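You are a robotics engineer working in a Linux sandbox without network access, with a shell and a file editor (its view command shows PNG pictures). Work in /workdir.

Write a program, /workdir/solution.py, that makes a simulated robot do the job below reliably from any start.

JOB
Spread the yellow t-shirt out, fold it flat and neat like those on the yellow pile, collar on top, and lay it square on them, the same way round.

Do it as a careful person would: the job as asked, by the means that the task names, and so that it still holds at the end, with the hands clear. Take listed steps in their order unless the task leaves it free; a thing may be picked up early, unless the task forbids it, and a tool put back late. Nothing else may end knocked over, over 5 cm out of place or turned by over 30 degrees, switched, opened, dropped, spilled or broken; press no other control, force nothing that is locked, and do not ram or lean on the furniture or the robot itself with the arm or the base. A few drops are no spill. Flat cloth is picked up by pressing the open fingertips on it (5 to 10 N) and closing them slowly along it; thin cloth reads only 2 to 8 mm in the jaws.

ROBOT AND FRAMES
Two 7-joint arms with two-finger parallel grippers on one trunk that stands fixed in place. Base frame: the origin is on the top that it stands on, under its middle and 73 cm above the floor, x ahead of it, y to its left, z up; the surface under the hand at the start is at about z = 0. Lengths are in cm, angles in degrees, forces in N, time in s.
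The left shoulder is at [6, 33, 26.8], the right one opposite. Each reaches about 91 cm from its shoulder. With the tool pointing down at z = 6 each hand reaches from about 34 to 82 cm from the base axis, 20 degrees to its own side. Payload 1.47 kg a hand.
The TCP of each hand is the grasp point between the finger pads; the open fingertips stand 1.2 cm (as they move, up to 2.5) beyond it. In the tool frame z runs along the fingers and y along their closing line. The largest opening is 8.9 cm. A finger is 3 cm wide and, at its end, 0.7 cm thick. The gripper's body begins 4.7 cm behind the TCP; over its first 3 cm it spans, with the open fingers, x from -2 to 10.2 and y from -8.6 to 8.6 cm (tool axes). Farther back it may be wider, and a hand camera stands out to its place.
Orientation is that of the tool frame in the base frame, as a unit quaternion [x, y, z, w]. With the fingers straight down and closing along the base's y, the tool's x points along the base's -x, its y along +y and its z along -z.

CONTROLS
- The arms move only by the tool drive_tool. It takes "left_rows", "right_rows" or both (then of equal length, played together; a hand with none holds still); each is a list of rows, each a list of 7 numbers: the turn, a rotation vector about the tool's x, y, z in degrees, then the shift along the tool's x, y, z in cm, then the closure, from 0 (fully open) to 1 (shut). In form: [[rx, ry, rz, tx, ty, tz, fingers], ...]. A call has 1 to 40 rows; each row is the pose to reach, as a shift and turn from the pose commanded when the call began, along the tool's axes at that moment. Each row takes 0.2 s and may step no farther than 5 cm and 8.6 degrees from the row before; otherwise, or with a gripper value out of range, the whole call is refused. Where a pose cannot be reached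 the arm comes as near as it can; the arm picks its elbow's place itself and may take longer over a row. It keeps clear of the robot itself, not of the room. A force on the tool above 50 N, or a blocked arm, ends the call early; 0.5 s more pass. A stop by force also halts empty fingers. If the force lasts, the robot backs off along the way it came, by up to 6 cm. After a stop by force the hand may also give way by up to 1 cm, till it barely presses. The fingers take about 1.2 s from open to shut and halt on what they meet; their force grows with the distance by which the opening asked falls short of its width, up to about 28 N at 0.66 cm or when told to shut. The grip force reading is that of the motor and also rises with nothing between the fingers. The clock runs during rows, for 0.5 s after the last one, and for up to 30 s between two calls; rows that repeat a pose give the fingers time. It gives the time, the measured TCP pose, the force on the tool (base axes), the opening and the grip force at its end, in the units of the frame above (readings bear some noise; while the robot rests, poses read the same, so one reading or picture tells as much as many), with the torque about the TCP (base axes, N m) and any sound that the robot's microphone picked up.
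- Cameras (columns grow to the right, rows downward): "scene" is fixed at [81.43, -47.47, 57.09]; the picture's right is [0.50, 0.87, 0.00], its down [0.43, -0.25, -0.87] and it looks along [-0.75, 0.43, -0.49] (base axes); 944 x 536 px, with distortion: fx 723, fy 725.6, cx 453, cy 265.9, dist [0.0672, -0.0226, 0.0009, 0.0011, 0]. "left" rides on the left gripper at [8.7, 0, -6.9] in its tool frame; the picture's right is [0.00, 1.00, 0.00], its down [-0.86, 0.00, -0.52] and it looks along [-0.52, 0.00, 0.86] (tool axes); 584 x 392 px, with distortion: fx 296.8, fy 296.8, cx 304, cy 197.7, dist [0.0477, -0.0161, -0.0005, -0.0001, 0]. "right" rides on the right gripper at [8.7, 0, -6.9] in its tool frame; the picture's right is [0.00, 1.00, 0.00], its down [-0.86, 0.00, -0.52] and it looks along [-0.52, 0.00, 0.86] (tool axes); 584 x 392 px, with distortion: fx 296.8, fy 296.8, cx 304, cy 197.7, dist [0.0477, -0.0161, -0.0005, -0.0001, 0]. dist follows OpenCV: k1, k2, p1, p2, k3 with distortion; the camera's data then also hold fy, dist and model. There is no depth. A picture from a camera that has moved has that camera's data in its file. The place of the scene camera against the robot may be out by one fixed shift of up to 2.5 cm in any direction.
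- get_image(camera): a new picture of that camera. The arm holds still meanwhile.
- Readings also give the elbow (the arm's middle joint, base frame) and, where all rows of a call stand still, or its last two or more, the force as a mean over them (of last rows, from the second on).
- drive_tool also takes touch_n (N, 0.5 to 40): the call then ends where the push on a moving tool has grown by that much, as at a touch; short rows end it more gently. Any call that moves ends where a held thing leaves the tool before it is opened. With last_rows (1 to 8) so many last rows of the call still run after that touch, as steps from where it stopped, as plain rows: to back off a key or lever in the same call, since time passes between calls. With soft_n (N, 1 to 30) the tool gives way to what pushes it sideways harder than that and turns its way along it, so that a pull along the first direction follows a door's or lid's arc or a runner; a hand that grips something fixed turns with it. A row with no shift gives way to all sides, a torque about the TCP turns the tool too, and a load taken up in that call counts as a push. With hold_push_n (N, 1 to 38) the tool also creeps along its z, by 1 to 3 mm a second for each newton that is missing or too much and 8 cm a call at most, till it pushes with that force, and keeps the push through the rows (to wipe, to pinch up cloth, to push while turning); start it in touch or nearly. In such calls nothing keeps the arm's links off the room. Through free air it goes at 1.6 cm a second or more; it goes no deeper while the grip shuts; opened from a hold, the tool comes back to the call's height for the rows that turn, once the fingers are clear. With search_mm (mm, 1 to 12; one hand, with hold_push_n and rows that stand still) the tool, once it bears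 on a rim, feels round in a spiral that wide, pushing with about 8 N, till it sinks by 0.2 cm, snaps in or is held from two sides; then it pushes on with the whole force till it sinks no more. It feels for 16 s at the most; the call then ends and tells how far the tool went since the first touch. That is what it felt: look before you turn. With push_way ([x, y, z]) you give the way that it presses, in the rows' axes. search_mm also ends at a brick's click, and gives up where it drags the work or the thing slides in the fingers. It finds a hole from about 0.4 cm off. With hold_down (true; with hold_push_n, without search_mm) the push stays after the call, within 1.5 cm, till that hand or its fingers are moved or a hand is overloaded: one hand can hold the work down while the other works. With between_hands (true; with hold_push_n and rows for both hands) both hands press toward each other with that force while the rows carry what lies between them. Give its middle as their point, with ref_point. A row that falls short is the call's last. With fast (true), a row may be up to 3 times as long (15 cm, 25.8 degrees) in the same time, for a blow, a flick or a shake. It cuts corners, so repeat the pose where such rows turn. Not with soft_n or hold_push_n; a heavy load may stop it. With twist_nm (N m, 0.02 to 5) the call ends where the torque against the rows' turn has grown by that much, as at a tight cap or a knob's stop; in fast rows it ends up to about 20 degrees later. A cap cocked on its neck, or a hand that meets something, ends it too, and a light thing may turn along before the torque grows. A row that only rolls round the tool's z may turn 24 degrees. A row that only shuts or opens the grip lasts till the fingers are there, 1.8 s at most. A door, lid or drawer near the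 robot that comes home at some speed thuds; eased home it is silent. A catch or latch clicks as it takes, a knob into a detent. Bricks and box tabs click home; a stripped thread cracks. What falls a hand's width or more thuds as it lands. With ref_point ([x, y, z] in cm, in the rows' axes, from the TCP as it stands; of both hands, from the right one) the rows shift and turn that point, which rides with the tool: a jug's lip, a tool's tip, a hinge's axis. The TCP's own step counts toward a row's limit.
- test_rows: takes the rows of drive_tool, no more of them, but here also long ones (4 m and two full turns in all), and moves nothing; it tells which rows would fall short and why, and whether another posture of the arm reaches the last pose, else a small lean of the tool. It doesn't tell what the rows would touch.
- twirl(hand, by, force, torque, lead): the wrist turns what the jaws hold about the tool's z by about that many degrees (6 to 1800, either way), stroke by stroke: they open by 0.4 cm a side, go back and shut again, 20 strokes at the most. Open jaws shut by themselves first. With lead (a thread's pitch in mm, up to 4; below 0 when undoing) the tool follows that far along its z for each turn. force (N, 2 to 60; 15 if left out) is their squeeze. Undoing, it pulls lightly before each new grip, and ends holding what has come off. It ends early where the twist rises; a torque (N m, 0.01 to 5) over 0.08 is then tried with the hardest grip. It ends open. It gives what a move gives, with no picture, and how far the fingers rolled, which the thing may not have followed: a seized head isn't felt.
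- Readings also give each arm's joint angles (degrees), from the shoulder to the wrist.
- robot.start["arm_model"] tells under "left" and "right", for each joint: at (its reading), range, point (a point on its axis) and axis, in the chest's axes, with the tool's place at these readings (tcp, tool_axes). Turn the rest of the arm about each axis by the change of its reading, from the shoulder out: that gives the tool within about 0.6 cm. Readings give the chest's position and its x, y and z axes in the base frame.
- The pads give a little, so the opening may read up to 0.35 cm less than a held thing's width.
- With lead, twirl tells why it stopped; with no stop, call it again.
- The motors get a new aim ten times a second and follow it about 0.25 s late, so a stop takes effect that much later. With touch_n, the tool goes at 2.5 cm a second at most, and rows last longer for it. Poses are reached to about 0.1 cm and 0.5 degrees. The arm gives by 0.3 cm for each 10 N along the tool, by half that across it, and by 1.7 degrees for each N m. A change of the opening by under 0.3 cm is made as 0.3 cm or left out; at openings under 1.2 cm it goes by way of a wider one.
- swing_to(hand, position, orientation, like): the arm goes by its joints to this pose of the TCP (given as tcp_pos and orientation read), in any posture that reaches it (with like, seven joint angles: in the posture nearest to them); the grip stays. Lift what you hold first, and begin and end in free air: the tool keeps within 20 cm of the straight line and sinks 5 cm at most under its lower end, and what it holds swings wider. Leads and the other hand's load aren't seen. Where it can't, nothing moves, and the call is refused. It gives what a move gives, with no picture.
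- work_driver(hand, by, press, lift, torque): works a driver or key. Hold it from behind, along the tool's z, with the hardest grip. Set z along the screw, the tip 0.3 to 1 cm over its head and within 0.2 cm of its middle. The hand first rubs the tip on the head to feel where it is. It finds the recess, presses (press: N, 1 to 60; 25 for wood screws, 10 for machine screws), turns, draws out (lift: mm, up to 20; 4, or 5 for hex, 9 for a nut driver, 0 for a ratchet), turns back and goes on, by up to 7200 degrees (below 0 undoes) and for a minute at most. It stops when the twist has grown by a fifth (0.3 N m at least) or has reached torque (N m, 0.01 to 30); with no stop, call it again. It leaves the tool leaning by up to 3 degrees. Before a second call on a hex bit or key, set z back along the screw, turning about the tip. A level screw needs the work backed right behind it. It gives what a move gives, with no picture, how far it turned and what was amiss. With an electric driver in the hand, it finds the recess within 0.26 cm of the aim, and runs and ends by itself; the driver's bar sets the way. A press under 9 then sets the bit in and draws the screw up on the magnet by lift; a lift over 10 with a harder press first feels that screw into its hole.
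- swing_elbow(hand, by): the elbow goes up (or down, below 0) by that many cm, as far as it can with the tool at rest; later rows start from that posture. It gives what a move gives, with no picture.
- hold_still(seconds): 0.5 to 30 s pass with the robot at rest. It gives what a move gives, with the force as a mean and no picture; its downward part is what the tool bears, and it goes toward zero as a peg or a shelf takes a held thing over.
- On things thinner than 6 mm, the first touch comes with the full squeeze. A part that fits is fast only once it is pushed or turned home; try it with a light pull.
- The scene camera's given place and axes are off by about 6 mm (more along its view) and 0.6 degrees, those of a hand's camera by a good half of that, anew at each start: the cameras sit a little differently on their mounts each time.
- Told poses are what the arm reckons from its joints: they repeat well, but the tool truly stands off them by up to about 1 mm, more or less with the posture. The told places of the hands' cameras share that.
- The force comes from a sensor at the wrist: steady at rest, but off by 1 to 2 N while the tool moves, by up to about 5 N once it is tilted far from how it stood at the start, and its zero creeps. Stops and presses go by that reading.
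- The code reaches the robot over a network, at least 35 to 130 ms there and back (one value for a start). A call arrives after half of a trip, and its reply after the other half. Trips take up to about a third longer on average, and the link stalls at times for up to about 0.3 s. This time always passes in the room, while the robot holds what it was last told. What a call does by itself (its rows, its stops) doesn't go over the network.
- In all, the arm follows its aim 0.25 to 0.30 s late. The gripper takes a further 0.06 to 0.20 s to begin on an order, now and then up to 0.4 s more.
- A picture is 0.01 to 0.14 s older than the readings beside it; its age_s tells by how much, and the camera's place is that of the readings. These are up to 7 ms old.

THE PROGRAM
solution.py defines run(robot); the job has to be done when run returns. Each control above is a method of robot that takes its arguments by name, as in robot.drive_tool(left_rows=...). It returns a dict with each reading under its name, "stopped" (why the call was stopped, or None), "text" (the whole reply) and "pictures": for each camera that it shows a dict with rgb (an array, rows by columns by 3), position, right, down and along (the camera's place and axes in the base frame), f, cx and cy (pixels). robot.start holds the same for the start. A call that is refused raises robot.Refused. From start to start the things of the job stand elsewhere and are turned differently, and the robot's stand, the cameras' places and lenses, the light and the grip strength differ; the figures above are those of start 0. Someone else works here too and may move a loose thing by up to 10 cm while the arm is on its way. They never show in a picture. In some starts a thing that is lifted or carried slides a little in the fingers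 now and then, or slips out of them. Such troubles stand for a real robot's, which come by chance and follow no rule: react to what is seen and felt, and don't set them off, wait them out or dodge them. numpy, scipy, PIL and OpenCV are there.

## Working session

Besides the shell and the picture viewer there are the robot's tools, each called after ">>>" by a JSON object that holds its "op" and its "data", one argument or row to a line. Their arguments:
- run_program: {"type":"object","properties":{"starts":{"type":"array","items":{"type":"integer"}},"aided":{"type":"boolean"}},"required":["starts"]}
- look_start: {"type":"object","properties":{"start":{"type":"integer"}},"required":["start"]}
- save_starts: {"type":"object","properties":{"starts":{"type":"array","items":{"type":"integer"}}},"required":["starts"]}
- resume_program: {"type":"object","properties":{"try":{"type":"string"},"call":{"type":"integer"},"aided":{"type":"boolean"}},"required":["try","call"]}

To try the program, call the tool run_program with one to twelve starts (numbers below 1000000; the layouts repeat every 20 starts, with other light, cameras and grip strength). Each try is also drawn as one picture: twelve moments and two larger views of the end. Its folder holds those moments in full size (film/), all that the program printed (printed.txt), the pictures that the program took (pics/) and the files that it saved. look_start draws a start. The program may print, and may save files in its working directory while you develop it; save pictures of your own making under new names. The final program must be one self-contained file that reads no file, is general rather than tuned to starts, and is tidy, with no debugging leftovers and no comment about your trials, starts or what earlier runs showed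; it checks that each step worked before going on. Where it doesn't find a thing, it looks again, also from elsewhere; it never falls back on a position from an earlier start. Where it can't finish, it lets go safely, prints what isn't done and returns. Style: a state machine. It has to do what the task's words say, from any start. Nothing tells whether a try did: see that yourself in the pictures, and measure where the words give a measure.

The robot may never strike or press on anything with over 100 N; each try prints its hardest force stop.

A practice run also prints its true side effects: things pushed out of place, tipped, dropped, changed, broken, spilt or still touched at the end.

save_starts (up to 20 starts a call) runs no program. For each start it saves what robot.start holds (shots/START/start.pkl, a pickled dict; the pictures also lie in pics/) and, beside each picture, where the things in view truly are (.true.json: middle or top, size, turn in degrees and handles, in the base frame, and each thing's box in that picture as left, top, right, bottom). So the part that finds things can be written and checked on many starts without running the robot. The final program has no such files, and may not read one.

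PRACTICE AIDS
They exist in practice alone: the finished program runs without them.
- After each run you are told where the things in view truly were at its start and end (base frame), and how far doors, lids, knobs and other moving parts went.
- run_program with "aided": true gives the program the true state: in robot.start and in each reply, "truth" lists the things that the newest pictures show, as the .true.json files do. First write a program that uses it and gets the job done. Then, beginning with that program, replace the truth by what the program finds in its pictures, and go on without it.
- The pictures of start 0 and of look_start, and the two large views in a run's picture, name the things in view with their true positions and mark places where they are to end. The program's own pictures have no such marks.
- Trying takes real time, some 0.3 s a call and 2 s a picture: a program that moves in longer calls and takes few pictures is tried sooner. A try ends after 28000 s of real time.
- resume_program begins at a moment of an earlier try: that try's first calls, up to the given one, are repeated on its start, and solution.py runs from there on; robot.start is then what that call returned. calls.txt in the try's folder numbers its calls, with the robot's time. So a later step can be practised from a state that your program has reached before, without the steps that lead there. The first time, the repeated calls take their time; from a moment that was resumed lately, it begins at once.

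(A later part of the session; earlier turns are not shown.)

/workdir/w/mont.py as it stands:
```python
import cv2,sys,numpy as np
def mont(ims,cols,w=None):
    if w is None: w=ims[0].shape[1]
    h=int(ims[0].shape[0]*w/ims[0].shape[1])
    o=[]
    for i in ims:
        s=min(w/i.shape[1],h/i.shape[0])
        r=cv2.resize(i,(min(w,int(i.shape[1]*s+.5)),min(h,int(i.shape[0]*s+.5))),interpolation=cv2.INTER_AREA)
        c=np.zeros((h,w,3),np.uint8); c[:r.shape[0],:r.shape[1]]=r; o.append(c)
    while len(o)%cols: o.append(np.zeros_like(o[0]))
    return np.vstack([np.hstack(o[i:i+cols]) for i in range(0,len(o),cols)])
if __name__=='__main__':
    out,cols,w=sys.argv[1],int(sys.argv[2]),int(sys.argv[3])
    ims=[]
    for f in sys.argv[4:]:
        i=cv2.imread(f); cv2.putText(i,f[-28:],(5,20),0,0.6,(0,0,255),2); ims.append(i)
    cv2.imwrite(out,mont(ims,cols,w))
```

```bash
cd /workdir; cat src/f_cloth.py; sed -n 1,250p src/g_job.py
```

```text
# ---------------------------------------------------------------- handling cloth

QUICK = dict(step=11.0, turn=21.0, fast=True)
HOVER = 15.0
TIP_WIDTH = 4.0
GAP = 0.4


class Hands(Arms):
    """The arms' ways with cloth."""

    def go(self, paths, **options):
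        if not self.move(paths, **options):
            raise Trouble("a move was cut short: " + str(self.state["stopped"] or "out of reach"))

    def follow(self, stations, **options):
        """Takes both hands through a list of stations: poses for both, or pauses in rows."""
        self.go({h: [s if np.isscalar(s) else s[h] for s in stations] for h in HANDS}, **options)

    def travel(self, goals):
        """Lifts the empty hands and takes them to poses in free air, each arm in its easiest posture."""
        low = {h: self.raised(h) for h in goals if self.now(h)[2] < HOVER - 4}
        if low:
            self.move(low)
        groups = [{h: goals[h] for h in group if h in goals} for group in self.order(goals)]
        if not all([self.move(group, **QUICK) for group in groups if group]):
            for hand in goals:
                self.ease(hand)
                self.move({hand: goals[hand]})
            self.go(goals)
        for hand in goals:
            self.ease(hand)

    def survey_pose(self, hand, shift=(0, 0)):
        return self.overlook(hand, np.add((35, 24) if hand == "left" else (31, -8), shift), 66 - shift[0])

    def waiting_pose(self, hand):
        return self.reach(hand, (36, 52 * SIDE[hand]), 36, 20 * SIDE[hand], FULL_WIDTH)

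    def raised(self, hand, z=HOVER):
        now = self.now(hand)
        return changed(now, z=max(z, now[2]))

    def pair(self, frame, a, half_span, z, lean=0.0, width=0.0):
        """The hands back to back on either side of a frame's axis, the fingers tipped against it."""
        return {h: self.reach(h, frame.at([a, half_span * SIDE[h]]), z, frame.angle + 90 * SIDE[h], width,
                              -lean * frame.axes[0]) for h in HANDS}

    def sideways(self, hand):
        """The yaw along the base's y that is nearest to the hand's own."""
        return 90.0 if self.now(hand)[3] > 0 else -90.0

    def camera_side(self, hand, stations):
        """The half turns to add to the headings at these (place, heading) stations, to spare the wrist."""
        def strain(offset):
            twists = [angle + offset - self.azimuth(hand, xy) for xy, angle in stations]
            return max(10 * (abs(t) - 140) for t in twists + [140]) + np.mean(np.abs(np.subtract(twists, 55 * SIDE[hand])))
        return min((-360, -180, 0, 180, 360), key=strain)

    def holds(self, hand):
        return self.asked_width[hand] == 0 and self.width(hand) > 0.08

    def check_hold(self, hands=HANDS):
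        for hand in hands:
            if not self.holds(hand):
                raise Trouble(f"the {hand} hand holds no cloth")

    def press(self, down, force=7.5):
        """Sets the fingertips down at these poses, with about that force."""
        self.go({h: changed(p, z=p[2] + 3.5) for h, p in down.items()})
        rest = {h: self.force(h)[2] for h in down}
        self.go({h: [changed(p, z=p[2] + 1.2), p, 1] for h, p in down.items()})
        for _ in range(3):
            error = {h: self.force(h)[2] - rest[h] - force for h in down}
            if max(map(abs, error.values())) < 4.0:
                break
            self.go({h: [changed(self.now(h), z=self.now(h)[2] + np.clip(e / 25, -0.35, 0.6)), 1]
                     for h, e in error.items()})

    def shut(self, sweeps):
        """Shuts the hands while each moves by its sweep."""
        now = {h: self.now(h) for h in sweeps}
        shares = (0.25, 0.5, 0.7, 1.0) if np.any(list(sweeps.values())) else ()
        if shares:
            self.go({h: [changed(p, xy=p[:2] + u * sweeps[h], width=max(p[6] * (1 - u), 1.3)) for u in shares]
                     for h, p in now.items()})
        self.go({h: changed(self.now(h), width=0.0) for h in sweeps})

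    def _pinch(self, down, inward, sweep=0.0, least=0.08):
        """Pinches at these poses; a hand that catches too little tries again farther in. Returns how far."""
        self.travel({h: self.reach(h, p[:2], HOVER - 2, p[3], p[6], p[4:6]) for h, p in down.items()})
        deeper = {h: 0.0 for h in down}
        for attempt in range(3):
            empty = [h for h in down if attempt == 0 or self.width(h) < least]
            if not empty:
                break
            if attempt:
                self.go({h: changed(self.now(h), width=down[h][6]) for h in empty})
                self.go({h: [changed(self.now(h), z=down[h][2] + 4), changed(down[h], z=down[h][2] + 4)] for h in empty})
                deeper.update({h: 0.8 * attempt for h in empty})
            self.press({h: changed(down[h], xy=down[h][:2] + deeper[h] * inward[h]) for h in empty})
            self.shut({h: sweep * inward[h] for h in empty})
        self.check_hold(down)
        return deeper

    def pinch_pose(self, hand, xy, z, yaw, width, lean=(0.0, 0.0)):
        """Both fingertips on the table; at the end of the arm's reach the hand tips about its closing line."""
        away = direction(yaw) * np.sign(direction(yaw) @ (xy - self.shoulder[hand]))
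        for extra in range(0, 15, 2):
            p = tip_pose(xy, z + 1.5 * np.sin(np.radians(extra)), yaw, width, lean + extra * away)
            if self.wrist_span(hand, p) < 63.5:
                break
        return p

    def pinch_tips(self, tips):
        """Pinches across a tip of the cloth, given for each hand as (place, outward heading, yaw)."""
        self._pinch({h: self.pinch_pose(h, xy, 0.05, yaw, TIP_WIDTH) for h, (xy, _, yaw) in tips.items()},
                    {h: -direction(out) for h, (_, out, _) in tips.items()})

    def pinch_edges(self, edges, layers, width, **options):
        """Gathers an edge of the cloth, given for each hand as (place, outward heading, yaw), between the pads.

        The outer finger stands on the table and the inner one on the cloth. Returns the length gathered.
        """
        tilt = 1.5 + 1.2 * layers
        z = (width / 2 + 0.7) * np.sin(np.radians(tilt)) - 0.1 - 0.03 * layers
        down = {h: self.pinch_pose(h, xy + (GAP - width / 2) * direction(out), z, yaw, width, -tilt * direction(out))
                for h, (xy, out, yaw) in edges.items()}
        deeper = self._pinch(down, {h: -direction(out) for h, (_, out, _) in edges.items()}, **options)
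        return {h: width - GAP + deeper[h] for h in edges}

    def pinch_top(self, hand, xy, z):
        """Pinches whatever cloth lies uppermost at a place, no lower than a height."""
        above = self.reach(hand, xy, z + 10, self.azimuth(hand, xy) + 55 * SIDE[hand], 6.0)
        self.travel({hand: above})
        self.move({hand: changed(above, z=above[2] - 10)}, step=0.5, touch_n=6.0)
        self.shut({hand: np.zeros(2)})
        self.check_hold([hand])

    def tip(self, hand):
        now = self.now(hand)
        return now[:3] + attitude(now).apply([0, 0, tip_depth(now[6])])

    def span(self):
        return float(np.linalg.norm(self.tip("left") - self.tip("right")))

    def stretch(self, most):
        """Draws the hands apart till the cloth is taut, and returns the span that leaves it just slack."""
        if most - self.span() < 1.0:
            return most
        left, right = self.now("left"), self.now("right")
        shift = unit(left[:2] - right[:2]) * (most - self.span()) / 2
        free = self.move({"left": changed(left, xy=left[:2] + shift), "right": changed(right, xy=right[:2] - shift)},
                         step=0.4, touch_n=3.5)
        self.check_hold()
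        return self.span() - (0.0 if free else 0.8)

    def let_go(self, hands):
        opened = {h: changed(self.now(h), width=TIP_WIDTH) for h in hands}
        self.go(opened)
        self.go({h: changed(p, z=max(p[2] + 6, HOVER)) for h, p in opened.items()})

    def brush_off(self, way, z, length=4.5):
        """Opens both hands and brushes the edge that they held outward along a heading, at a height."""
        tips, yaws = {h: self.tip(h) for h in HANDS}, {h: self.now(h)[3] for h in HANDS}
        self.go({h: changed(self.now(h), z=self.now(h)[2] + 0.3, width=3.0) for h in HANDS})
        self.follow([{h: self.reach(h, tips[h][:2] + along * direction(way), height, yaws[h], 3.0) for h in HANDS}
                     for along, height in ((0.5, z + 0.2), (length, z), (length + 0.7, z + 2.5))], step=2.0)
        self.go({h: self.reach(h, tips[h][:2] + length * direction(way), max(HOVER - 2, z + 8), yaws[h], 3.0) for h in HANDS})

    def fold(self, edges, targets, way, layers, width, height, lean):
        """Takes an edge of the cloth over, along a heading, so that it comes to lie at the targets."""
        along = direction(way)
        yaws = {h: near_angle(way + 90, 90 * SIDE[h], 180) for h in HANDS}
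        if np.linalg.norm(edges["left"] - edges["right"]) > 26:
            yaws = {h: yaw + self.camera_side(h, [(edges[h], yaw), (targets[h], yaw)]) for h, yaw in yaws.items()}
        bite = self.pinch_edges({h: (edges[h], way + 180, yaws[h]) for h in HANDS}, layers, width)
        starts = {h: self.tip(h)[:2] for h in HANDS}
        shifts = {h: targets[h] - bite[h] * along - starts[h] for h in HANDS}
        self.follow([{h: self.reach(h, starts[h] + shifts[h] * (1 - np.cos(np.pi * u)) / 2,
                                    0.36 * np.linalg.norm(shifts[h]) * np.sin(np.pi * u) + (height + 0.6) * u,
                                    yaws[h], 0.0, -along * lean * max(0, 2 * u - 1)) for h in HANDS}
                     for u in np.linspace(0, 1, 11)[1:]] + [1], step=3.2)
        self.check_hold()
        self.brush_off(way, height)

    def drag(self, paths, z, step):
        """Slides cloth with the shut fingertips, along each hand's list of (place, yaw)."""
        self.travel({h: self.reach(h, path[0][0], HOVER - 2, path[0][1]) for h, path in paths.items()})
        poses = {h: [self.reach(h, xy, z, yaw) for xy, yaw in path] for h, path in paths.items()}
        self.go({h: [changed(p[0], z=p[0][2] + 1.0), p[0]] for h, p in poses.items()})
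        self.move({h: [2, *p[1:], 1] for h, p in poses.items()}, step=step, hold_push_n=3.0)
        self.go({h: self.raised(h) for h in paths})

    def pat(self, hand, spots, z, yaw):
        """Presses lightly, spot by spot, on folded cloth that rests at a height; leaves out spots beyond reach."""
        for xy in spots:
            above = self.reach(hand, xy, z + 6.5, yaw, 2.5)
            if self.move({hand: [self.raised(hand, above[2]), above, changed(above, z=above[2] - 3.5)]}):
                self.move({hand: changed(above, z=above[2] - 5.7)}, step=1.2, touch_n=5.0)
        self.go({hand: self.raised(hand, z + 14)})


# ---------------------------------------------------------------- the job

TIME_LIMIT = 1400.0
TIME_TO_START_OVER = 600.0
NEAREST, FARTHEST = 21.5, 71.0
TIP_INSET = 2.2
EDGE_WIDTH = 3.4
EDGE_BITE = EDGE_WIDTH - GAP
HEM_GRIP = HEM + [1.9, 0.0]
SLEEVE_GRIP = SLEEVE - [0.5, 0.4]
EDGE_LENGTH = 32.5
SLEEVE_RISE = 5.0
HALF_SPAN = 7.0
BRUSH_HEIGHT = 2.2
PAT_SPOTS = np.array([[8.3, -5.5], [0, -6.3], [-8.5, -6], [-8.5, 0], [-8.5, 6], [0, 6.3], [8.3, 5.5]])


class Job:
    """The state machine: each state is a method that returns the next one."""

    def __init__(self, robot):
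        self.robot = robot
        self.hands = Hands(robot)
        self.table = Table([*self.hands.shoulder.values(), (0, 0)])
        self.shape = self.holder = self.held_edge = None
        self.released = []
        self.openness, self.face_up = 0.0, False
        self.trails = self.tip_lays = self.lays = self.touch_ups = self.drags = self.setbacks = 0
        self.undone = "the t-shirt is not spread out"

    def run(self):
        state = self.inspect_spread
        while state is not None and self.setbacks < 12 and self.time_left() > 0:
            try:
                state = state()
            except (Trouble, self.robot.Refused) as trouble:
                print("Setback:", trouble)
                self.setbacks += 1
                state = self.recover
        if state is not None:
            self.give_up()
        print("Done: the folded t-shirt lies on the pile." if self.undone is None else "Not done: " + self.undone + ".")

    def time_left(self):
        return TIME_LIMIT - self.hands.state["clock"]

    def survey(self):
        """Pictures of the table from above; after a look that showed too little, from another place."""
        shift = [(0, 0), (6, 4), (4, -5)][self.table.failed_looks % 3]
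        self.hands.travel({h: self.hands.survey_pose(h, shift) for h in HANDS})
        return [self.hands.view(h) for h in HANDS]

    def look(self):
        views = self.survey()
        self.table.see(views)
        return views

    def within_reach(self, hand, xy):
        radius = np.linalg.norm(xy - self.hands.shoulder[hand], axis=-1)
        return (radius > NEAREST) & (radius < FARTHEST)

    # ------------------------------------------------------------ spreading

    def inspect_spread(self):
        self.undone = "the t-shirt is not spread out"
        self.look()
        table = self.table
        if table.shirt is None:
            return self.inspect_spread if table.failed_looks % 3 else self.clear_pile
        self.openness = area(table.shirt) / SHIRT_AREA
        if self.openness < 0.38:
            return self.draw_out
        self.shape = Fit(table.shirt, SHIRT)
        self.face_up = table.map.print_on(table.shirt) is not None
        spread = self.openness > 0.92 and self.lies_flat(1) and self.lies_flat(-1)
        return self.fold_sides if spread and not self.face_up and self.lies_foldable() else self.take_edge

    def draw_out(self):
        """Takes the t-shirt by its sharpest tip."""
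        hands, table = self.hands, self.table
        self.trails = 0
        for hand in HANDS:
            for tip, _ in tips_of(table.shirt):
                if self.within_reach(hand, tip) and table.can_pinch(tip):
                    hands.travel({OTHER[hand]: hands.waiting_pose(OTHER[hand])})
                    self.pinch_tip(hand, table.shirt, tip)
                    return self.trail_out
        return self.take_middle

    def take_middle(self):
        """Takes the t-shirt where it is thickest, when none of its tips can be had."""
        hands, shirt = self.hands, self.table.shirt
        place = GRID[shirt][np.argmax(depth_inside(shirt)[shirt])]
        self.holder = min(HANDS, key=lambda h: abs(hands.radius(h, place) - 45))
        hands.travel({OTHER[self.holder]: hands.waiting_pose(OTHER[self.holder])})
        hands.pinch_top(self.holder, place, -0.3)
        return self.trail_out

    def clear_pile(self):
        """Takes up a t-shirt that lies amiss on the pile."""
        hands, pile = self.hands, self.table.pile
        self.trails = 0
        self.holder = "left" if self.within_reach("left", pile.origin) else "right"
        hands.travel({OTHER[self.holder]: hands.waiting_pose(OTHER[self.holder])})
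        hands.pinch_top(self.holder, pile.origin, PILE_TOP)
        return self.trail_out

    def pinch_tip(self, hand, mask, tip):
        out = near_angle(pointing(mask, tip), 90 * SIDE[hand])
        spot = tip - TIP_INSET * direction(out)
        yaw = out + self.hands.camera_side(hand, [(spot, out), ((30, 20 * SIDE[hand]), 90 * SIDE[hand])])
        self.hands.pinch_tips({hand: (spot, out, yaw)})
        self.holder = hand

    def trail_out(self):
        """Trails the cloth over the table and takes its tail with the other hand, till two far corners are held."""
        hands, hand = self.hands, self.holder
        self.tip_lays = self.lays = self.touch_ups = 0
        end = self.trail(hand)
        mask, tail = self.find_tail(OTHER[hand], end)
        self.trails += 1
        long = np.linalg.norm(tail - end) > (37 if self.trails < 2 else 27)
        if not long:
            hands.let_go([hand])
            hands.travel({hand: hands.waiting_pose(hand)})
            if self.trails > 3:
                raise Trouble("the t-shirt does not trail out")
        self.pinch_tip(OTHER[hand], mask, tail)
        return self.lay_diagonal if long else self.trail_out

    def trail(self, hand):
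        """Lifts the cloth clear of the table and lays it down behind the hand, toward that hand's side."""
        hands, table, side = self.hands, self.table, SIDE[hand]
        x = table.far_edge - 13
        ys = side * np.arange(0, 38)
        free = np.cumprod(sample(table.room_to_things, np.c_[np.full(len(ys), x), ys]) > 9)
        end = np.array([x, ys[np.argmax(free * np.abs(ys))]])
        start = (min(x - 3, 50), np.clip(end[1] - 52 * side, -17, 17))
        yaw = hands.sideways(hand)
        high = hands.raised(hand, 36 if sample(table.room_to_pile, hands.tip(hand)[:2]) < 2 else HOVER)
        hands.go({hand: [high, hands.reach(hand, start, 54, yaw - 60 * side), 2, hands.reach(hand, end, 8, yaw - 10 * side)]})
        hands.check_hold([hand])
        return end

    def find_tail(self, hand, end):
        hands, table, side = self.hands, self.table, SIDE[hand]
        hands.travel({hand: hands.overlook(hand, end + [-17, 44 * side], 48)})
        seen = Map([hands.view(hand)], 0.5)
        mask = table.cloth_near(seen, end + [-4, 25 * side], table.room_to_pile < 1.5)
        if mask is None or not (mask & seen.yellow).any():
            raise Trouble("the trailed t-shirt is not in view")
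        rim = outline(mask & grow(seen.yellow, 1.0))
        worth = np.linalg.norm(rim - end, axis=1) * self.within_reach(hand, rim) * table.can_pinch(rim)
        if not worth.any():
            raise Trouble("the tail of the t-shirt is out of reach")
        return mask, rim[np.argmax(worth)]

    def lay_diagonal(self):
        """Stretches the two held corners apart and lays what hangs between them down, with its free corners in front."""
        hands, table = self.hands, self.table
        yaws = {h: hands.sideways(h) for h in HANDS}

        def line(frame, span, z):
            return {h: hands.reach(h, frame.at([0, SIDE[h] * span / 2]), z, yaws[h] + frame.angle) for h in HANDS}

        middle = (hands.now("left")[1] + hands.now("right")[1]) / 2
        hands.follow([{h: hands.raised(h, 10) for h in HANDS},
                      line(Frame((table.far_edge - 36, np.clip(middle, -8, 4)), 0), hands.span() - 2, 42), 1])
        span = hands.stretch(54)
        box = cover_points(mirrored([[7, 0], [7, span / 2 + 3], [-12, span / 2 + 1], [-29, 10], [-29, 0]]))
        goal = table.best_place(lambda at, angle: np.minimum(table.room(at(box), -3, 0).min(1), 3) - 0.02 * abs(angle)
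                                + 0.02 * at([0, 0])[:, 0, 0] - 0.03 * np.abs(at([0, 0])[:, 0, 1] + 5), range(-10, 11, 5))
        start = Frame((max(goal.origin[0] - 40, 25), np.clip(goal.origin[1], -6, 3)), 0)
        hands.follow([line(start, span, 33), 1, line(goal, span, 3.2)])
        hands.check_hold()
        self.released = [hands.tip(h)[:2] for h in HANDS]
        hands.let_go(HANDS)
        return self.inspect_spread

    def take_tips(self):
        """Takes two tips that lie as far apart as the corners of a side; tips that were just held are second choice."""
        hands, table = self.hands, self.table
        place = self.work_place()
        goals = self.side_goals(Frame(place.origin + [1, 2], place.angle))
        tips = [(xy, bluntness + 0.3 * any(np.linalg.norm(xy - held) < 7 for held in self.released))
                for xy, bluntness in tips_of(table.shirt) if bluntness < 0.41 and table.can_pinch(xy)]
        pairs = [(abs(np.linalg.norm(a - b) - EDGE_LENGTH) + 12 * (cost_a + cost_b) + abs(a[0] - b[0]) / 10, a, b)
                 for a, cost_a in tips for b, cost_b in tips
                 if abs(np.linalg.norm(a - b) - EDGE_LENGTH) < 7 and a[1] > b[1] - 5]
        for _, left, right in sorted(pairs, key=lambda pair: pair[0]) if self.tip_lays < 2 else []:
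            line = heading(goals["left"] - goals["right"])
            turn = line - near_angle(heading(left - right), 90)
            finals = {"left": line, "right": line - 180}
            outs = {h: near_angle(pointing(table.shirt, xy), finals[h] - turn) for h, xy in zip(HANDS, (left, right))}
            spots = {h: xy - TIP_INSET * direction(outs[h]) for h, xy in zip(HANDS, (left, right))}
            offsets = self.wrists(spots, outs, goals, finals)
            if offsets:
                self.tip_lays += 1
                hands.pinch_tips({h: (spots[h], outs[h], outs[h] + offsets[h]) for h in HANDS})
                self.held_edge = goals, {h: finals[h] + offsets[h] for h in HANDS}, 30.5
                return self.lay_out
        return self.draw_out

    def wrists(self, spots, yaws, goals, final_yaws):
        """The half turns to add to each hand's yaw to take two spots to their goals; None if they cannot be taken."""
        hands = self.hands
        if not all(self.within_reach(h, spots[h]) for h in HANDS):
            return None
        offsets = {h: hands.camera_side(h, [(spots[h], yaws[h]), (goals[h], final_yaws[h])]) for h in HANDS}
        gap = hands.gap_at({h: tip_pose(spots[h], 0, yaws[h] + offsets[h], TIP_WIDTH) for h in HANDS})
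        return offsets if gap > 1.0 else None

    def work_place(self):
        """Where the t-shirt is folded: collar to the left, in free room, with all four corners within reach."""
        table, rim, shoulder = self.table, cover_points(SHIRT), self.hands.shoulder

        def worth(at, angle):
            near_hem = np.linalg.norm(at(HEM_GRIP - [0, 1.3])[:, 0] - shoulder["right"], axis=-1)
            far_sleeve = np.linalg.norm(at((SLEEVE_GRIP - [0, 1.3]) * [1, -1])[:, 0] - shoulder["left"], axis=-1)
            margins = [table.room(at(rim), -1.5, 0.5).min(1), near_hem - NEAREST, FARTHEST - 1 - far_sleeve,
                       at(SLEEVE)[:, 0, 0] - 9]
            return np.minimum(np.min(margins, axis=0), 4.0) - 0.03 * abs(angle - 95) - 0.02 * at([0, 0])[:, 0, 0]
        return table.best_place(worth, range(83, 116, 4))

    @staticmethod
    def side_goals(place):
        return {"left": place.at(SLEEVE_GRIP - [0, EDGE_BITE]), "right": place.at(HEM_GRIP - [0, EDGE_BITE])}

    def side_grips(self, side):
        """The places on the edge, at the sleeve and at the hem, where a side of the spread t-shirt is taken."""
        shape, flip = self.shape, np.array([1, side])
        sleeve = shape.local(shape.corner(SLEEVE * flip, 82 * side)) + [-0.5, -5 * side]
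        hem = shape.local(shape.corner(HEM * flip, 135 * side)) + [1.9, -5 * side]
        grips = {}
        for hand, inside in (("left", sleeve), ("right", hem)):
            edge = shape.edge(shape.at(inside), shape.angle + 90 * side)
            overhang = np.clip(1.2 - sample(self.table.room_to_edge, edge), 0.0, 1.0)
            grips[hand] = edge - 2.0 * overhang * side * shape.axes[1]
        return grips

    def hem_grips(self):
        shape = self.shape
        edges = [shape.edge(shape.at(shape.local(shape.corner(HEM * [1, side], 135 * side)) + [5, -1.9 * side]),
                            shape.angle + 180) for side in (1, -1)]
        return [dict(zip(HANDS, edges)), dict(zip(HANDS, edges[::-1]))]

    def can_take(self, grips, out):
        spots = {h: xy - 1.3 * direction(out) for h, xy in grips.items()}
        return (abs(near_angle(heading(grips["left"] - grips["right"]) - 90, 0)) < 112
                and all(self.within_reach(h, xy) and self.table.fingers_fit(xy, out) for h, xy in spots.items()))
```

```bash
cd /workdir; sed -n 250,530p src/g_job.py
```

```text
                and all(self.within_reach(h, xy) and self.table.fingers_fit(xy, out) for h, xy in spots.items()))

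    def lies_foldable(self):
        return (abs(self.shape.angle - 95) < 30
                and all(self.can_take(self.side_grips(side), self.shape.angle + 90 * side) for side in (1, -1)))

    def misses(self, side):
        """How far a side's sleeve tip and hem corner lie from where a flat t-shirt has them."""
        shape, flip = self.shape, np.array([1, side])
        return np.array([np.linalg.norm(shape.corner(ab * flip, out * side) - shape.at(ab * flip))
                         for ab, out in ((SLEEVE, 82), (HEM, 135))])

    def lies_flat(self, side):
        """Whether a side is fit to be folded; a curl that outlasts several lays is put up with."""
        return np.all(self.misses(side) < np.array([5.0, 2.2]) * max(1.0, self.touch_ups / 3))

    def lies_free(self, side):
        """Whether a side shows whole in the silhouette, however the rest lies."""
        return self.shape.side_share[side] > 0.5 and np.all(self.misses(side) < [5.0, 6.0])

    def side_cost(self, side):
        """Laid out from side 1 the t-shirt keeps its face and the curls of its far side; from side -1 it turns over."""
        futile = side == 1 and self.openness > 0.86 and (self.face_up or not self.lies_flat(-1))
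        return 1.8 * np.clip(max(self.misses(side) / [5.0, 3.5]), 0.6, 2.0) + (self.face_up == (side == 1)) + 4 * futile

    def edge_choices(self):
        """The edges to lay the t-shirt out from, the best first, as (grips, heading, goals, final heading)."""
        shape, place = self.shape, self.work_place()
        goals = self.side_goals(place)
        choices = [(self.side_grips(side), shape.angle + 90 * side, goals, place.angle + 90)
                   for side in sorted((1, -1), key=self.side_cost) if self.openness > 0.72 or self.lies_free(side)]
        if self.openness > 0.72:
            across = Frame((goals["left"] + goals["right"]) / 2 + [0, 3], 15)
            choices += [(grips, shape.angle + 180, {h: across.at([0, 14.2 * SIDE[h]]) for h in HANDS}, 195.0)
                        for grips in self.hem_grips()]
        return choices

    def take_edge(self):
        """Takes the edge from which laying out anew brings the t-shirt nearest to lying face down, collar left."""
        hands = self.hands
        if self.lays >= 10:
            return self.draw_out
        for grips, out, goals, final_out in self.edge_choices():
            line = goals["left"] - goals["right"]
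            turn = near_angle(heading(line), 90) - near_angle(heading(grips["left"] - grips["right"]), 90)
            final = near_angle(final_out, out + turn, 180) + 90
            offsets = self.can_take(grips, out) and self.wrists(
                {h: grips[h] - 1.3 * direction(out) for h in HANDS}, dict.fromkeys(HANDS, out + 90), goals,
                dict.fromkeys(HANDS, final))
            if offsets:
                self.lays += 1
                self.touch_ups += self.openness > 0.88
                hands.pinch_edges({h: (grips[h], out, out + 90 + offsets[h]) for h in HANDS}, 2, EDGE_WIDTH)
                self.held_edge = goals, {h: final + offsets[h] for h in HANDS}, float(np.linalg.norm(line))
                return self.lay_out
        return self.take_tips

    def lay_out(self):
        """Lets the t-shirt hang from the held edge and draws it onto the table, toward the robot."""
        hands = self.hands
        goals, yaws, most = self.held_edge
        line = Frame((goals["left"] + goals["right"]) / 2, heading(goals["left"] - goals["right"]) - 90)
        way = Frame(line.origin, line.angle - np.degrees(np.arctan(SLEEVE_RISE / most)))

        def edge(ahead, z, span):
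            level = np.sqrt(span ** 2 - SLEEVE_RISE ** 2)
            return {h: hands.reach(h, way.at([ahead, SIDE[h] * level / 2]), z + SIDE[h] * SLEEVE_RISE / 2, yaws[h])
                    for h in HANDS}

        hands.follow([{h: hands.raised(h, 9) for h in HANDS}, edge(28, 49, min(hands.span() - 0.5, most)), 1])
        hands.check_hold()
        span = hands.stretch(most)
        down = {h: hands.reach(h, line.at([0, SIDE[h] * span / 2]), 1.6, yaws[h]) for h in HANDS}
        hands.follow([edge(47, 45.5, span), 4, edge(8.5, 6.5, span), down], step=4.2)
        hands.check_hold()
        self.released = [hands.tip(h)[:2] for h in HANDS]
        hands.brush_off(line.angle + 165, 0.8, 3.5)
        return self.inspect_spread

    # ------------------------------------------------------------ folding

    def fold_sides(self):
        """Folds each side, with its sleeve, onto the back."""
        shape = self.shape
        self.undone = "the t-shirt is not folded"
        for side, height in ((-1, 0.9), (1, 1.1)):
            edges, targets = self.side_grips(side), {}
            for hand, nominal in (("left", SLEEVE_GRIP), ("right", HEM_GRIP)):
                a, b = shape.local(edges[hand])
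                targets[hand] = shape.at([a, side * (2 * FOLD_LINE - (abs(b) + nominal[1]) / 2)])
            self.hands.fold(edges, targets, shape.angle - 90 * side, 2, EDGE_WIDTH, height, 12.0)
        self.drags = 0
        return self.inspect_strip

    def inspect_strip(self):
        self.look()
        if self.table.shirt is None:
            raise Trouble("the t-shirt is not in view")
        self.shape = strip = Fit(self.table.shirt, STRIP, self.shape.angle + np.arange(-24, 25, 4))
        widths = strip.centre_between_sides([14, 4, -8, -18])
        if widths.min() < 15 or widths.max() > 21 or strip.excess(2.2) > 5 or strip.lack(3.0) > 10:
            print("Setback: the sides are not folded evenly")
            return self.draw_out
        if abs(near_angle(strip.angle - 175, 0)) < 22 and self.can_take(self.shoulder_grips(), strip.angle):
            return self.fold_in_half
        if self.drags >= 3:
            print("Setback: the t-shirt does not turn")
            return self.draw_out
        return self.turn_strip

    def strip_place(self):
        """Where the strip is folded in half: its collar toward the robot, in free room and within reach."""
        table, rim = self.table, cover_points(STRIP)

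        def worth(at, angle):
            margins = [np.linalg.norm(at([19, -HALF_SPAN * SIDE[h]])[:, 0] - self.hands.shoulder[h], axis=-1) - NEAREST - 1
                       for h in HANDS] + [table.room(at(rim), 1, 0).min(1)]
            return (np.minimum(np.min(margins, axis=0), 3) - 0.03 * abs(angle - 172)
                    - 0.1 * np.linalg.norm(at([0, 0])[:, 0] - [40, -5], axis=-1))
        return table.best_place(worth, range(164, 185, 4))

    def turn_strip(self):
        """Slides the strip round till its collar points at the robot."""
        hands, strip, goal = self.hands, self.shape, self.strip_place()
        turn = near_angle(goal.angle - strip.angle, 0)
        shares = np.linspace(0, 1, 5 + int(abs(turn) / 4))
        frames = [Frame(strip.origin + (goal.origin - strip.origin) * u, strip.angle + turn * u) for u in shares]
        paths = {}
        for hand, a in (("left", 14.0), ("right", -15.0)):
            site = [a, 6.5 * np.sign(strip.local(frames[1].at([a, 0]))[1])]
            path = [(frame.at(site), strip.angle + turn * u) for frame, u in zip(frames, shares)]
            offset = hands.camera_side(hand, [path[0], path[-1]])
            paths[hand] = [(xy, yaw + offset) for xy, yaw in path]
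        hands.drag(paths, 0.45, 2.0)
        self.drags += 1
        self.shape = goal
        return self.inspect_strip

    def shoulder_grips(self):
        strip = self.shape
        return {h: strip.edge(strip.at([10, -HALF_SPAN * SIDE[h]]), strip.angle) for h in HANDS}

    def fold_in_half(self):
        """Takes the shoulders over onto the hem."""
        strip = self.shape
        hem = np.median([strip.local(strip.edge(strip.at([-10, b]), strip.angle + 180))[0] for b in (-7, -5, 0, 5, 7)])
        targets = {h: strip.at([hem + 0.9, -HALF_SPAN * SIDE[h]]) for h in HANDS}
        self.hands.fold(self.shoulder_grips(), targets, strip.angle + 180, 4, 4.2, BRUSH_HEIGHT, 25.0)
        self.undone = "the folded t-shirt is not on the pile"
        self.drags = 0
        return self.inspect_packet

    # ------------------------------------------------------------ stacking

    def inspect_packet(self):
        views = self.look()
        table = self.table
        if table.shirt is None:
            raise Trouble("the t-shirt is not in view")
        self.shape = packet = table.fit_packet(Map(views, 1.2), table.shirt)
        if packet is not None:
            packet.centre_between_sides([-7, -2, 3, 6])
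            if self.drags < 3 and not all(self.hands.radius(h, xy) < FARTHEST - 1 and sample(table.room_to_edge, xy) > 2.0
                                          for h, xy in self.collar_grips().items()):
                return self.draw_near
        if packet is None or packet.excess(2.0) > 4 or packet.lack(2.5) > 5:
            print("Setback: the t-shirt is not folded neatly")
            return self.draw_out
        return self.stack

    def collar_grips(self):
        packet = self.shape
        return {h: packet.edge(packet.at([0, (HALF_SPAN - 0.2) * SIDE[h]]), packet.angle) for h in HANDS}

    def draw_near(self):
        """Slides the folded t-shirt back from the table's edge and the end of the arms' reach."""
        packet = self.shape
        self.drags += 1
        self.hands.drag({h: [(packet.at([a, (HALF_SPAN - 0.2) * SIDE[h]]), packet.angle + 90 * SIDE[h]) for a in (-5, -11)]
                         for h in HANDS}, 1.0, 1.0)
        return self.inspect_packet

    def stack(self):
        """Lifts the folded t-shirt by all layers of its collar end and lays it on the pile, fold first."""
        hands, packet, pile = self.hands, self.shape, self.table.pile
        half, edges = HALF_SPAN - 0.2, self.collar_grips()
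        bite = hands.pinch_edges({h: (edges[h] + 0.2 * packet.axes[0], packet.angle, packet.angle + 90 * SIDE[h])
                                  for h in HANDS}, 8, 4.5, sweep=1.5, least=0.4)
        held = np.mean([packet.local(edges[h])[0] - bite[h] for h in HANDS]) + 1.0
        hands.follow([hands.pair(packet, a, half, z, 10) for a, z in ((held, 6), (-3, 16), (-7, 25))], step=2.5)
        hands.check_hold()
        half = HALF_SPAN
        hands.follow([hands.pair(pile, -7, half, 26, 30), hands.pair(pile, -9, half, 24, 35), 3], step=2.5)
        hands.check_hold()
        hands.follow([hands.pair(pile, a, half, PILE_TOP + z, lean)
                      for a, z, lean in ((-9, 17.5, 35), (-1, 10.5, 35), (held, 2.6, 30))] + [1], step=1.6)
        hands.brush_off(pile.angle, PILE_TOP + 3.2)
        return self.pat_flat

    def pat_flat(self):
        """Presses the folds of the t-shirt on the pile."""
        hands, pile = self.hands, self.table.pile
        self.undone = "the t-shirt does not lie square on the pile"
        spots = pile.at(PAT_SPOTS)
        hand = "left" if min(hands.radius("left", xy) for xy in spots) > 13.5 else "right"
        hands.travel({OTHER[hand]: hands.waiting_pose(OTHER[hand]),
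                      hand: hands.reach(hand, spots[0], PILE_TOP + 12, pile.angle, 2.5)})
        hands.pat(hand, spots, PILE_TOP, pile.angle)
        return self.inspect_pile

    def inspect_pile(self):
        """Looks from straight above the pile and, if something seems amiss, again from elsewhere."""
        hands, table, pile = self.hands, self.table, self.table.pile
        hands.travel({"right": hands.waiting_pose("right"),
                      "left": hands.overlook("left", (max(pile.origin[0], 32), pile.origin[1]), 62)})
        views = [hands.view("left")]
        if table.cloth_near(Map(views, 0.5), pile.origin, (table.room_to_pile < 6.5) | (table.room_to_things < 2)) is not None:
            raise Trouble("the t-shirt lies beside the pile")
        if self.lies_square(views) or self.lies_square(self.survey()):
            self.undone = None
            return None
        print("Setback:", self.undone)
        return self.clear_pile if self.time_left() > TIME_TO_START_OVER else None

    def lies_square(self, views):
        """Whether the top of the pile shows a folded t-shirt, print up, on the pile's edges and with nothing sticking out."""
        pile = self.table.pile
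        seen, box = Map(views, PILE_TOP + 1.5), paint(pile.at(PILE_BOX))
        seen.solid &= grow(seen.yellow | paint(pile.at(PACKET)), 0.25)
        self.shape = top = self.table.fit_packet(seen, grow(box, 5.0))
        if top is None:
            return False
        top.centre_between_sides([-7, -2, 3, 6])
        allowed = grow(box, 2.0) & (grow(paint(top.at(PACKET)), 1.6) | grow(pile.mask, 0.5))
        return (np.linalg.norm(top.origin - pile.origin) < 1.8 and abs(near_angle(top.angle - pile.angle, 0)) < 9
                and area(top.mask & ~allowed) < 1)

    # ------------------------------------------------------------ setbacks

    def put_down(self):
        """Opens the hands, but for one that alone bears the t-shirt aloft; returns that one.

        Cloth that hangs from both hands is first lowered onto the middle of the table.
        """
        hands = self.hands
        bearing = [h for h in HANDS if hands.holds(h) and hands.now(h)[2] > 12]
        if len(bearing) == 2:
            shift = np.array([38, -8]) - (hands.tip("left") + hands.tip("right"))[:2] / 2
            hands.move({h: [hands.reach(h, hands.tip(h)[:2] + shift + [ahead, 0], z, hands.now(h)[3])
                            for ahead, z in ((8, max(hands.tip(h)[2], 25)), (0, 5))] for h in HANDS})
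            bearing = []
        hands.move({h: changed(hands.now(h), width=FULL_WIDTH if bearing else TIP_WIDTH) for h in HANDS if h not in bearing})
        return bearing[0] if bearing else None

    def recover(self):
        hands = self.hands
        self.holder = self.put_down()
        if self.holder is None:
            return self.inspect_spread
        other = OTHER[self.holder]
        hands.move({other: hands.waiting_pose(other)}, step=2.0, touch_n=15.0)
        hands.travel({other: hands.waiting_pose(other)})
        self.trails = 0
        return self.trail_out

    def give_up(self):
        """Lays down what is still held and takes the hands clear."""
        hands = self.hands
        try:
            hand = self.put_down()
            if hand is not None:
                hands.move({OTHER[hand]: hands.waiting_pose(OTHER[hand])})
                hands.move({hand: [hands.reach(hand, (42, -8), z, hands.now(hand)[3]) for z in (50, 8)]})
                hands.let_go([hand])
            hands.travel({h: hands.survey_pose(h) for h in HANDS})
        except (Trouble, self.robot.Refused) as trouble:
            print("Setback:", trouble)


def run(robot):
    Job(robot).run()
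```

```bash
cd /workdir; cat w/ds.py; echo ------; cat w/v1.py; echo ------; cat w/ds024.out | tail -3; echo -----; cat w/st.py; echo ----; cat w/sq.py; echo ----; cat w/dbg.py; nproc
```

```text
from rp import *
out=[]; run=sys.argv[1]
for s in sys.argv[3:]:
    J=job_for(s); T=J.table; i=-1
    for st,v,n,l in surveys(run,s):
        i+=1
        if st!='inspect_spread': continue
        try: T.see(v)
        except Trouble: continue
        m=re.search(r'own (\[\[.*\]\]) neck (\[.*?\]) open ([\d.]+)',l)
        if T.shirt is None or not m: continue
        out.append(dict(run=run,s=s,i=i,mask=np.packbits(T.shirt),truth=np.array(eval(m[1])+[eval(m[2])]),open=float(m[3]),up=T.map.print_on(T.shirt) is not None,img=cv2.imencode('.jpg',v[1].onto(v[1].rgb,.3)[...,::-1])[1]))
pickle.dump(out,open(f'ds_{run}_{sys.argv[2]}.pkl','wb'))
------
from tools import *
D=pickle.load(open('ds_021_a.pkl','rb'))+pickle.load(open('ds_023_a.pkl','rb'))
for d in D: d['m']=np.unpackbits(d['mask'])[:GRID.shape[0]*GRID.shape[1]].reshape(GRID.shape[:2])>0; d['a']=area(d['m'])/SHIRT_AREA
def pic(d,extra=None):
    im=cv2.imdecode(d['img'],1)
    for i,c in enumerate(d['truth']):
        q=tuple(to_map(c[:2]).astype(int).tolist()); cv2.circle(im,q,2,(0,0,255),-1); cv2.putText(im,'HhSsN'[i],(q[0]+2,q[1]-2),0,.5,(0,0,160),2)
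    if extra: extra(im)
    c=to_map(GRID[d['m']].mean(0)); im=cv2.getRectSubPix(im,(270,240),tuple(map(float,c)))
    cv2.putText(im,f"{d['run'][1:]}/{d['s']}.{d['i']} {d['a']:.2f}",(2,235),0,.45,(255,255,255),2); return im
if __name__=='__main__':
    print(len(D),sum(d['i']==1 for d in D))
    cv2.imwrite('m.png',mont([pic(d) for d in D if d['i']==1],6,300))
------
-----
import sys,re
# state summary: st.py RUN starts...
for s in sys.argv[2:]:
    print('--------',s); line=''
    for l in open(f'/workdir/runs/{sys.argv[1]}_start{s}/log.txt'):
        l=l.strip().replace(', ',',')
        if l.startswith('>>'):
            n,t=l.split()[1],l.split('t=')[-1] if 't=' in l else ''
            if n.startswith('inspect') or n=='pat': print(line); line=''
            line+=f' {n.replace("inspect_","?")}@{t}'
        elif l.startswith('== goals') or not l or l.startswith('start'): pass
        elif l.startswith('=='): line+=' '+re.sub(r'pile \[.*?\] -?\d+','',l[2:])[:int(170)]
        elif l.startswith('#'):
            m=re.search(r'pic (right|scene).*top ([\d.]+)',l)
            if m and ('pat' in line or 'pile' in line or 'packet' in line or 'strip' in line): line+=f' T{m[2]}'
        else: line+=' !!'+l[:150]
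    print(line)
----
from tools import *
import re
# survey pictures with true corners and the pinches that followed:  sq.py RUN COLS start[:i,j..] ...
run,cols=sys.argv[1],int(sys.argv[2]); ims=[]
x0,x1,y0,y1=[float(v) for v in os.environ.get('BOX','10,74,-44,30').split(',')]; K=8
P=lambda c:(int((y1-c[1])*K),int((x1-c[0])*K))
for a in sys.argv[3:]:
    s,_,sel=a.partition(':'); d=f'/workdir/runs/{run}_start{s}'; fs=sorted(glob.glob(d+'/pics/*_right.png'))[1:]; k=-1; mine=[]; got=set(); t=0; prev={}
    for l in open(d+'/log.txt'):
        if l.startswith('>>'):
            t=l.split('t=')[-1].strip()
            if mine and not l.startswith('>> inspect') and 'st' not in got: got.add('st'); cv2.putText(mine[-1],l.split()[1],(5,25),0,.8,(255,255,255),2)
        if ' pic right' in l:
            k+=1; p=load(fs[k])
            if p['position'][2]>56:
                im=ortho(View(p),x0,x1,y0,y1,0.3,K,False); m=re.search(r'own (\[\[.*\]\]) neck (\[.*?\])',l)
                if m:
                    for i,c in enumerate(eval(m[1])+[eval(m[2])]):
                        q=P(c); cv2.circle(im,q,4,(0,0,255),-1); cv2.putText(im,'HhSsN'[i],(q[0]+4,q[1]-4),0,.8,(0,0,160),2)
                cv2.putText(im,f'{s}.{len(mine)} t{t}',(5,im.shape[0]-8),0,.8,(255,255,255),2); mine.append(im); got=set()
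        for h,pos,w in re.findall(r'\|(.) (\[.*?\]) F.*? w([\d.]+)',l):
            if mine and float(w)<1.2 and eval(pos)[2]<4 and h not in got: got.add(h); cv2.drawMarker(mine[-1],P(eval(pos)),(0,120,0) if h=='l' else (160,0,160),cv2.MARKER_TILTED_CROSS,16,2)
    ims+=[mine[int(i)] for i in sel.split(',')] if sel else mine
cv2.imwrite('/workdir/w/m.png',mont(ims,cols,int(os.environ.get('W',400))))
----
import time
T0=time.time()
class Spy:
    def __init__(s,r):
        s.r=r; s.start=r.start; s.Refused=r.Refused; s.truth=r.start.get('truth'); s.n=0
    def __getattr__(s,name):
        f=getattr(s.r,name)
        def g(**kw):
            L=f(**kw); s.n+=1
            if name=='get_image':
                t=''
                if L.get('truth'):
                    s.truth=L['truth']
                    for x in L['truth']:
                        if x['name']=='yellow t-shirt': t=f"own {x['own_corners']} neck {x['neck']} open {x['lies_open']} top {x['top_z']}"
                print(f"  #{s.n} pic {kw['camera']} {t}",flush=True)
            elif name!='test_rows':
                n=len(kw.get('left_rows') or kw.get('right_rows') or [])
                notes=[l for l in L['text'].split('\n') if not l.startswith(('clock','left_','right_','chest','left joints','right joints'))]
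                print(f"  #{s.n} {name[:5]}{n} t={L['clock']} R={time.time()-T0:.0f}",*[f"|{h[0]} {L[h+'_tcp_pos']} F{L[h+'_ft_force']} w{L[h+'_grip_width']} q={np.round(L[h+'_joint angles']).astype(int).tolist()} e={np.round(L[h+'_elbow']).astype(int).tolist()}" for h in HANDS],*notes,flush=True)
            return L
        return g
import builtins
_LOG=open('log.txt','w')
def print(*a,**k):
    builtins.print(*a,file=_LOG,flush=True)
2
```

```bash
cd /workdir; cat w/rp.py; echo -----; cat w/ch.py; echo -----; cat w/pk.py; echo ----; cat w/tools.py; ls runs/024_start4 runs/024_start4/pics | head -40
```

```text
from tools import *
import re,types
def surveys(run,s):
    """(state, left view, right view, truth line) for each survey of a run"""
    d=f'/workdir/runs/{run}_start{s}'; fs={h:sorted(glob.glob(d+f'/pics/*_{h}.png'))[1:] for h in HANDS}; k={h:-1 for h in HANDS}; last={}; state=''; w={}
    for l in open(d+'/log.txt'):
        if l.startswith('>>'): state=l.split()[1]
        ws=re.findall(r' w([0-9.]+) q',l)
        if ws: w=dict(zip(HANDS,map(float,ws)))
        m=re.search(r' pic (left|right)',l)
        if m:
            h=m[1]; k[h]+=1; f=fs[h][k[h]]; p=load(f); last[h]=(p,f)
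            if h=='right' and p['position'][2]>56 and 'left' in last: yield state,[View(last[x][0],w[x]) for x in HANDS],os.path.basename(f)[:3],l
def job_for(s):
    st=pickle.load(open(f'/workdir/shots/{int(s)%20}/start.pkl','rb')); return Job(types.SimpleNamespace(start=st))
-----
from rp import *
# which pinch the present code would choose at each recorded survey
run=sys.argv[1]
for a in sys.argv[2:]:
    s,_,sel=a.partition(':'); J=job_for(s); T=J.table; H=J.hands; out=[]
    for k,(st,v,n,l) in enumerate(surveys(run,s)):
        if st!='inspect_spread' or (sel and k and str(k) not in sel.split(',')): continue
        m=re.search(r'own (\[\[.*\]\]) neck (\[.*?\])',l); Tr=np.array(eval(m[1])+[eval(m[2])])[:,:2]
        J.survey=lambda:v; J.lays=J.tip_lays=J.touch_ups=0; got=[]
        def rec(e,*a,**k):
            for h in HANDS: d=np.linalg.norm(Tr-e[h][0],axis=1); got.append('HhSsN'[d.argmin()]+'%.0f'%d.min())
        H.pinch_edges=H.pinch_tips=rec
        nx=J.inspect_spread(); names=[nx.__name__]
        while names[-1] in('take_edge','take_tips'): nx=nx(); names.append(nx.__name__)
        if k: out.append(f"{k}:{J.openness:.2f}{'u' if J.face_up else ''} {[x for x in names if x!='lay_out'][-1].replace('take_','')} {''.join(got)}")
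    print(s,*out,sep=' | ')
-----
from rp import *
# pk.py RUN STATE starts : the surveys of a state, cropped round the shirt, with true corners
ims=[]; run,state=sys.argv[1:3]; R=float(os.environ.get('R',16)); K=200/R
for s in sys.argv[3:]:
    for st,v,n,l in surveys(run,s):
        if st!=state: continue
        m=re.search(r'own (\[\[.*\]\]) neck (\[.*?\])',l); z=5.5 if 'pile' in state else 1.2
        if m: T=np.array(eval(m[1])+[eval(m[2])]); c=(T[:2,:2].mean(0)+T[4,:2])/2
        else: T=[]; c=np.array([51,-7.])
        if state in('inspect_packet','inspect_pile') and m: c=c-[9,0]
        view=v[int(c[1]<8)]; im=ortho(view,c[0]-R,c[0]+R,c[1]-R,c[1]+R,z,K,False)
        for i,p in enumerate(T):
            q=(int((c[1]+R-p[1])*K),int((c[0]+R-p[0])*K)); cv2.circle(im,q,3,(0,0,255),-1); cv2.putText(im,'HhSsN'[i],(q[0]+4,q[1]-4),0,.6,(0,0,160),2)
        cv2.putText(im,s,(5,20),0,.7,(255,255,255),2); ims.append(im)
cv2.imwrite('m.png',mont(ims,int(os.environ.get('C',5)),int(os.environ.get('W',360))))
----
import json,glob,sys,pickle,os
import numpy as np, cv2
sys.path.insert(0,'/workdir/w')
from mont import mont
np.set_printoptions(precision=1,suppress=True,linewidth=200)
for f in sorted(glob.glob('/workdir/src/[a-y]_*.py')): exec(compile(open(f).read(),f,'exec'))
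def load(f):
    d=json.load(open(f[:-4]+'.json')); d['rgb']=cv2.imread(f)[...,::-1].copy(); return d
def ortho(c,x0=5,x1=75,y0=-50,y1=45,z=0.3,s=10,grid=True):
    X,Y=np.meshgrid(x1-np.arange(int((x1-x0)*s))/s,y1-np.arange(int((y1-y0)*s))/s,indexing='ij')
    uv=c.project(np.stack([X,Y,X*0+z],-1)).astype(np.float32)
    im=cv2.remap(c.rgb[...,::-1],uv[...,0],uv[...,1],cv2.INTER_CUBIC)
    if grid:
        for x in range(-20,100,10):
            for y in range(-80,80,10):
                p=(int((y1-y)*s),int((x1-x)*s)); cv2.drawMarker(im,p,(0,0,0),cv2.MARKER_CROSS,6)
            cv2.putText(im,str(x),(2,int((x1-x)*s)+4),0,.4,(0,0,255),1)
        for y in range(-80,80,10): cv2.putText(im,str(y),(int((y1-y)*s)-10,12),0,.4,(0,0,255),1)
    return im
def edge(im,m,col):
    c,_=cv2.findContours(m.astype(np.uint8),cv2.RETR_LIST,cv2.CHAIN_APPROX_NONE); cv2.drawContours(im,c,-1,col,1)
def classes(M):
    c=np.zeros(GRID.shape[:2]+(3,),np.uint8); c[M.seen]=90
    for m,col in ((M.bare,(120,60,0)),(M.yellow,(0,200,200)),(M.rainbow,(0,0,255))): c[m]=col
    return c
runs/024_start4:
calls.txt
film
film.png
log.txt
pics
printed.txt
solution.py

runs/024_start4/pics:
000_left.json
000_left.png
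000_right.json
000_right.png
000_scene.json
000_scene.png
003_left.json
003_left.png
004_right.json
004_right.png
020_right.json
020_right.png
036_left.json
036_left.png
053_left.json
053_left.png
055_right.json
055_right.png
075_left.json
075_left.png
076_right.json
076_right.png
100_left.json
100_left.png
101_right.json
101_right.png
120_left.json
120_left.png
121_right.json
121_right.png
```

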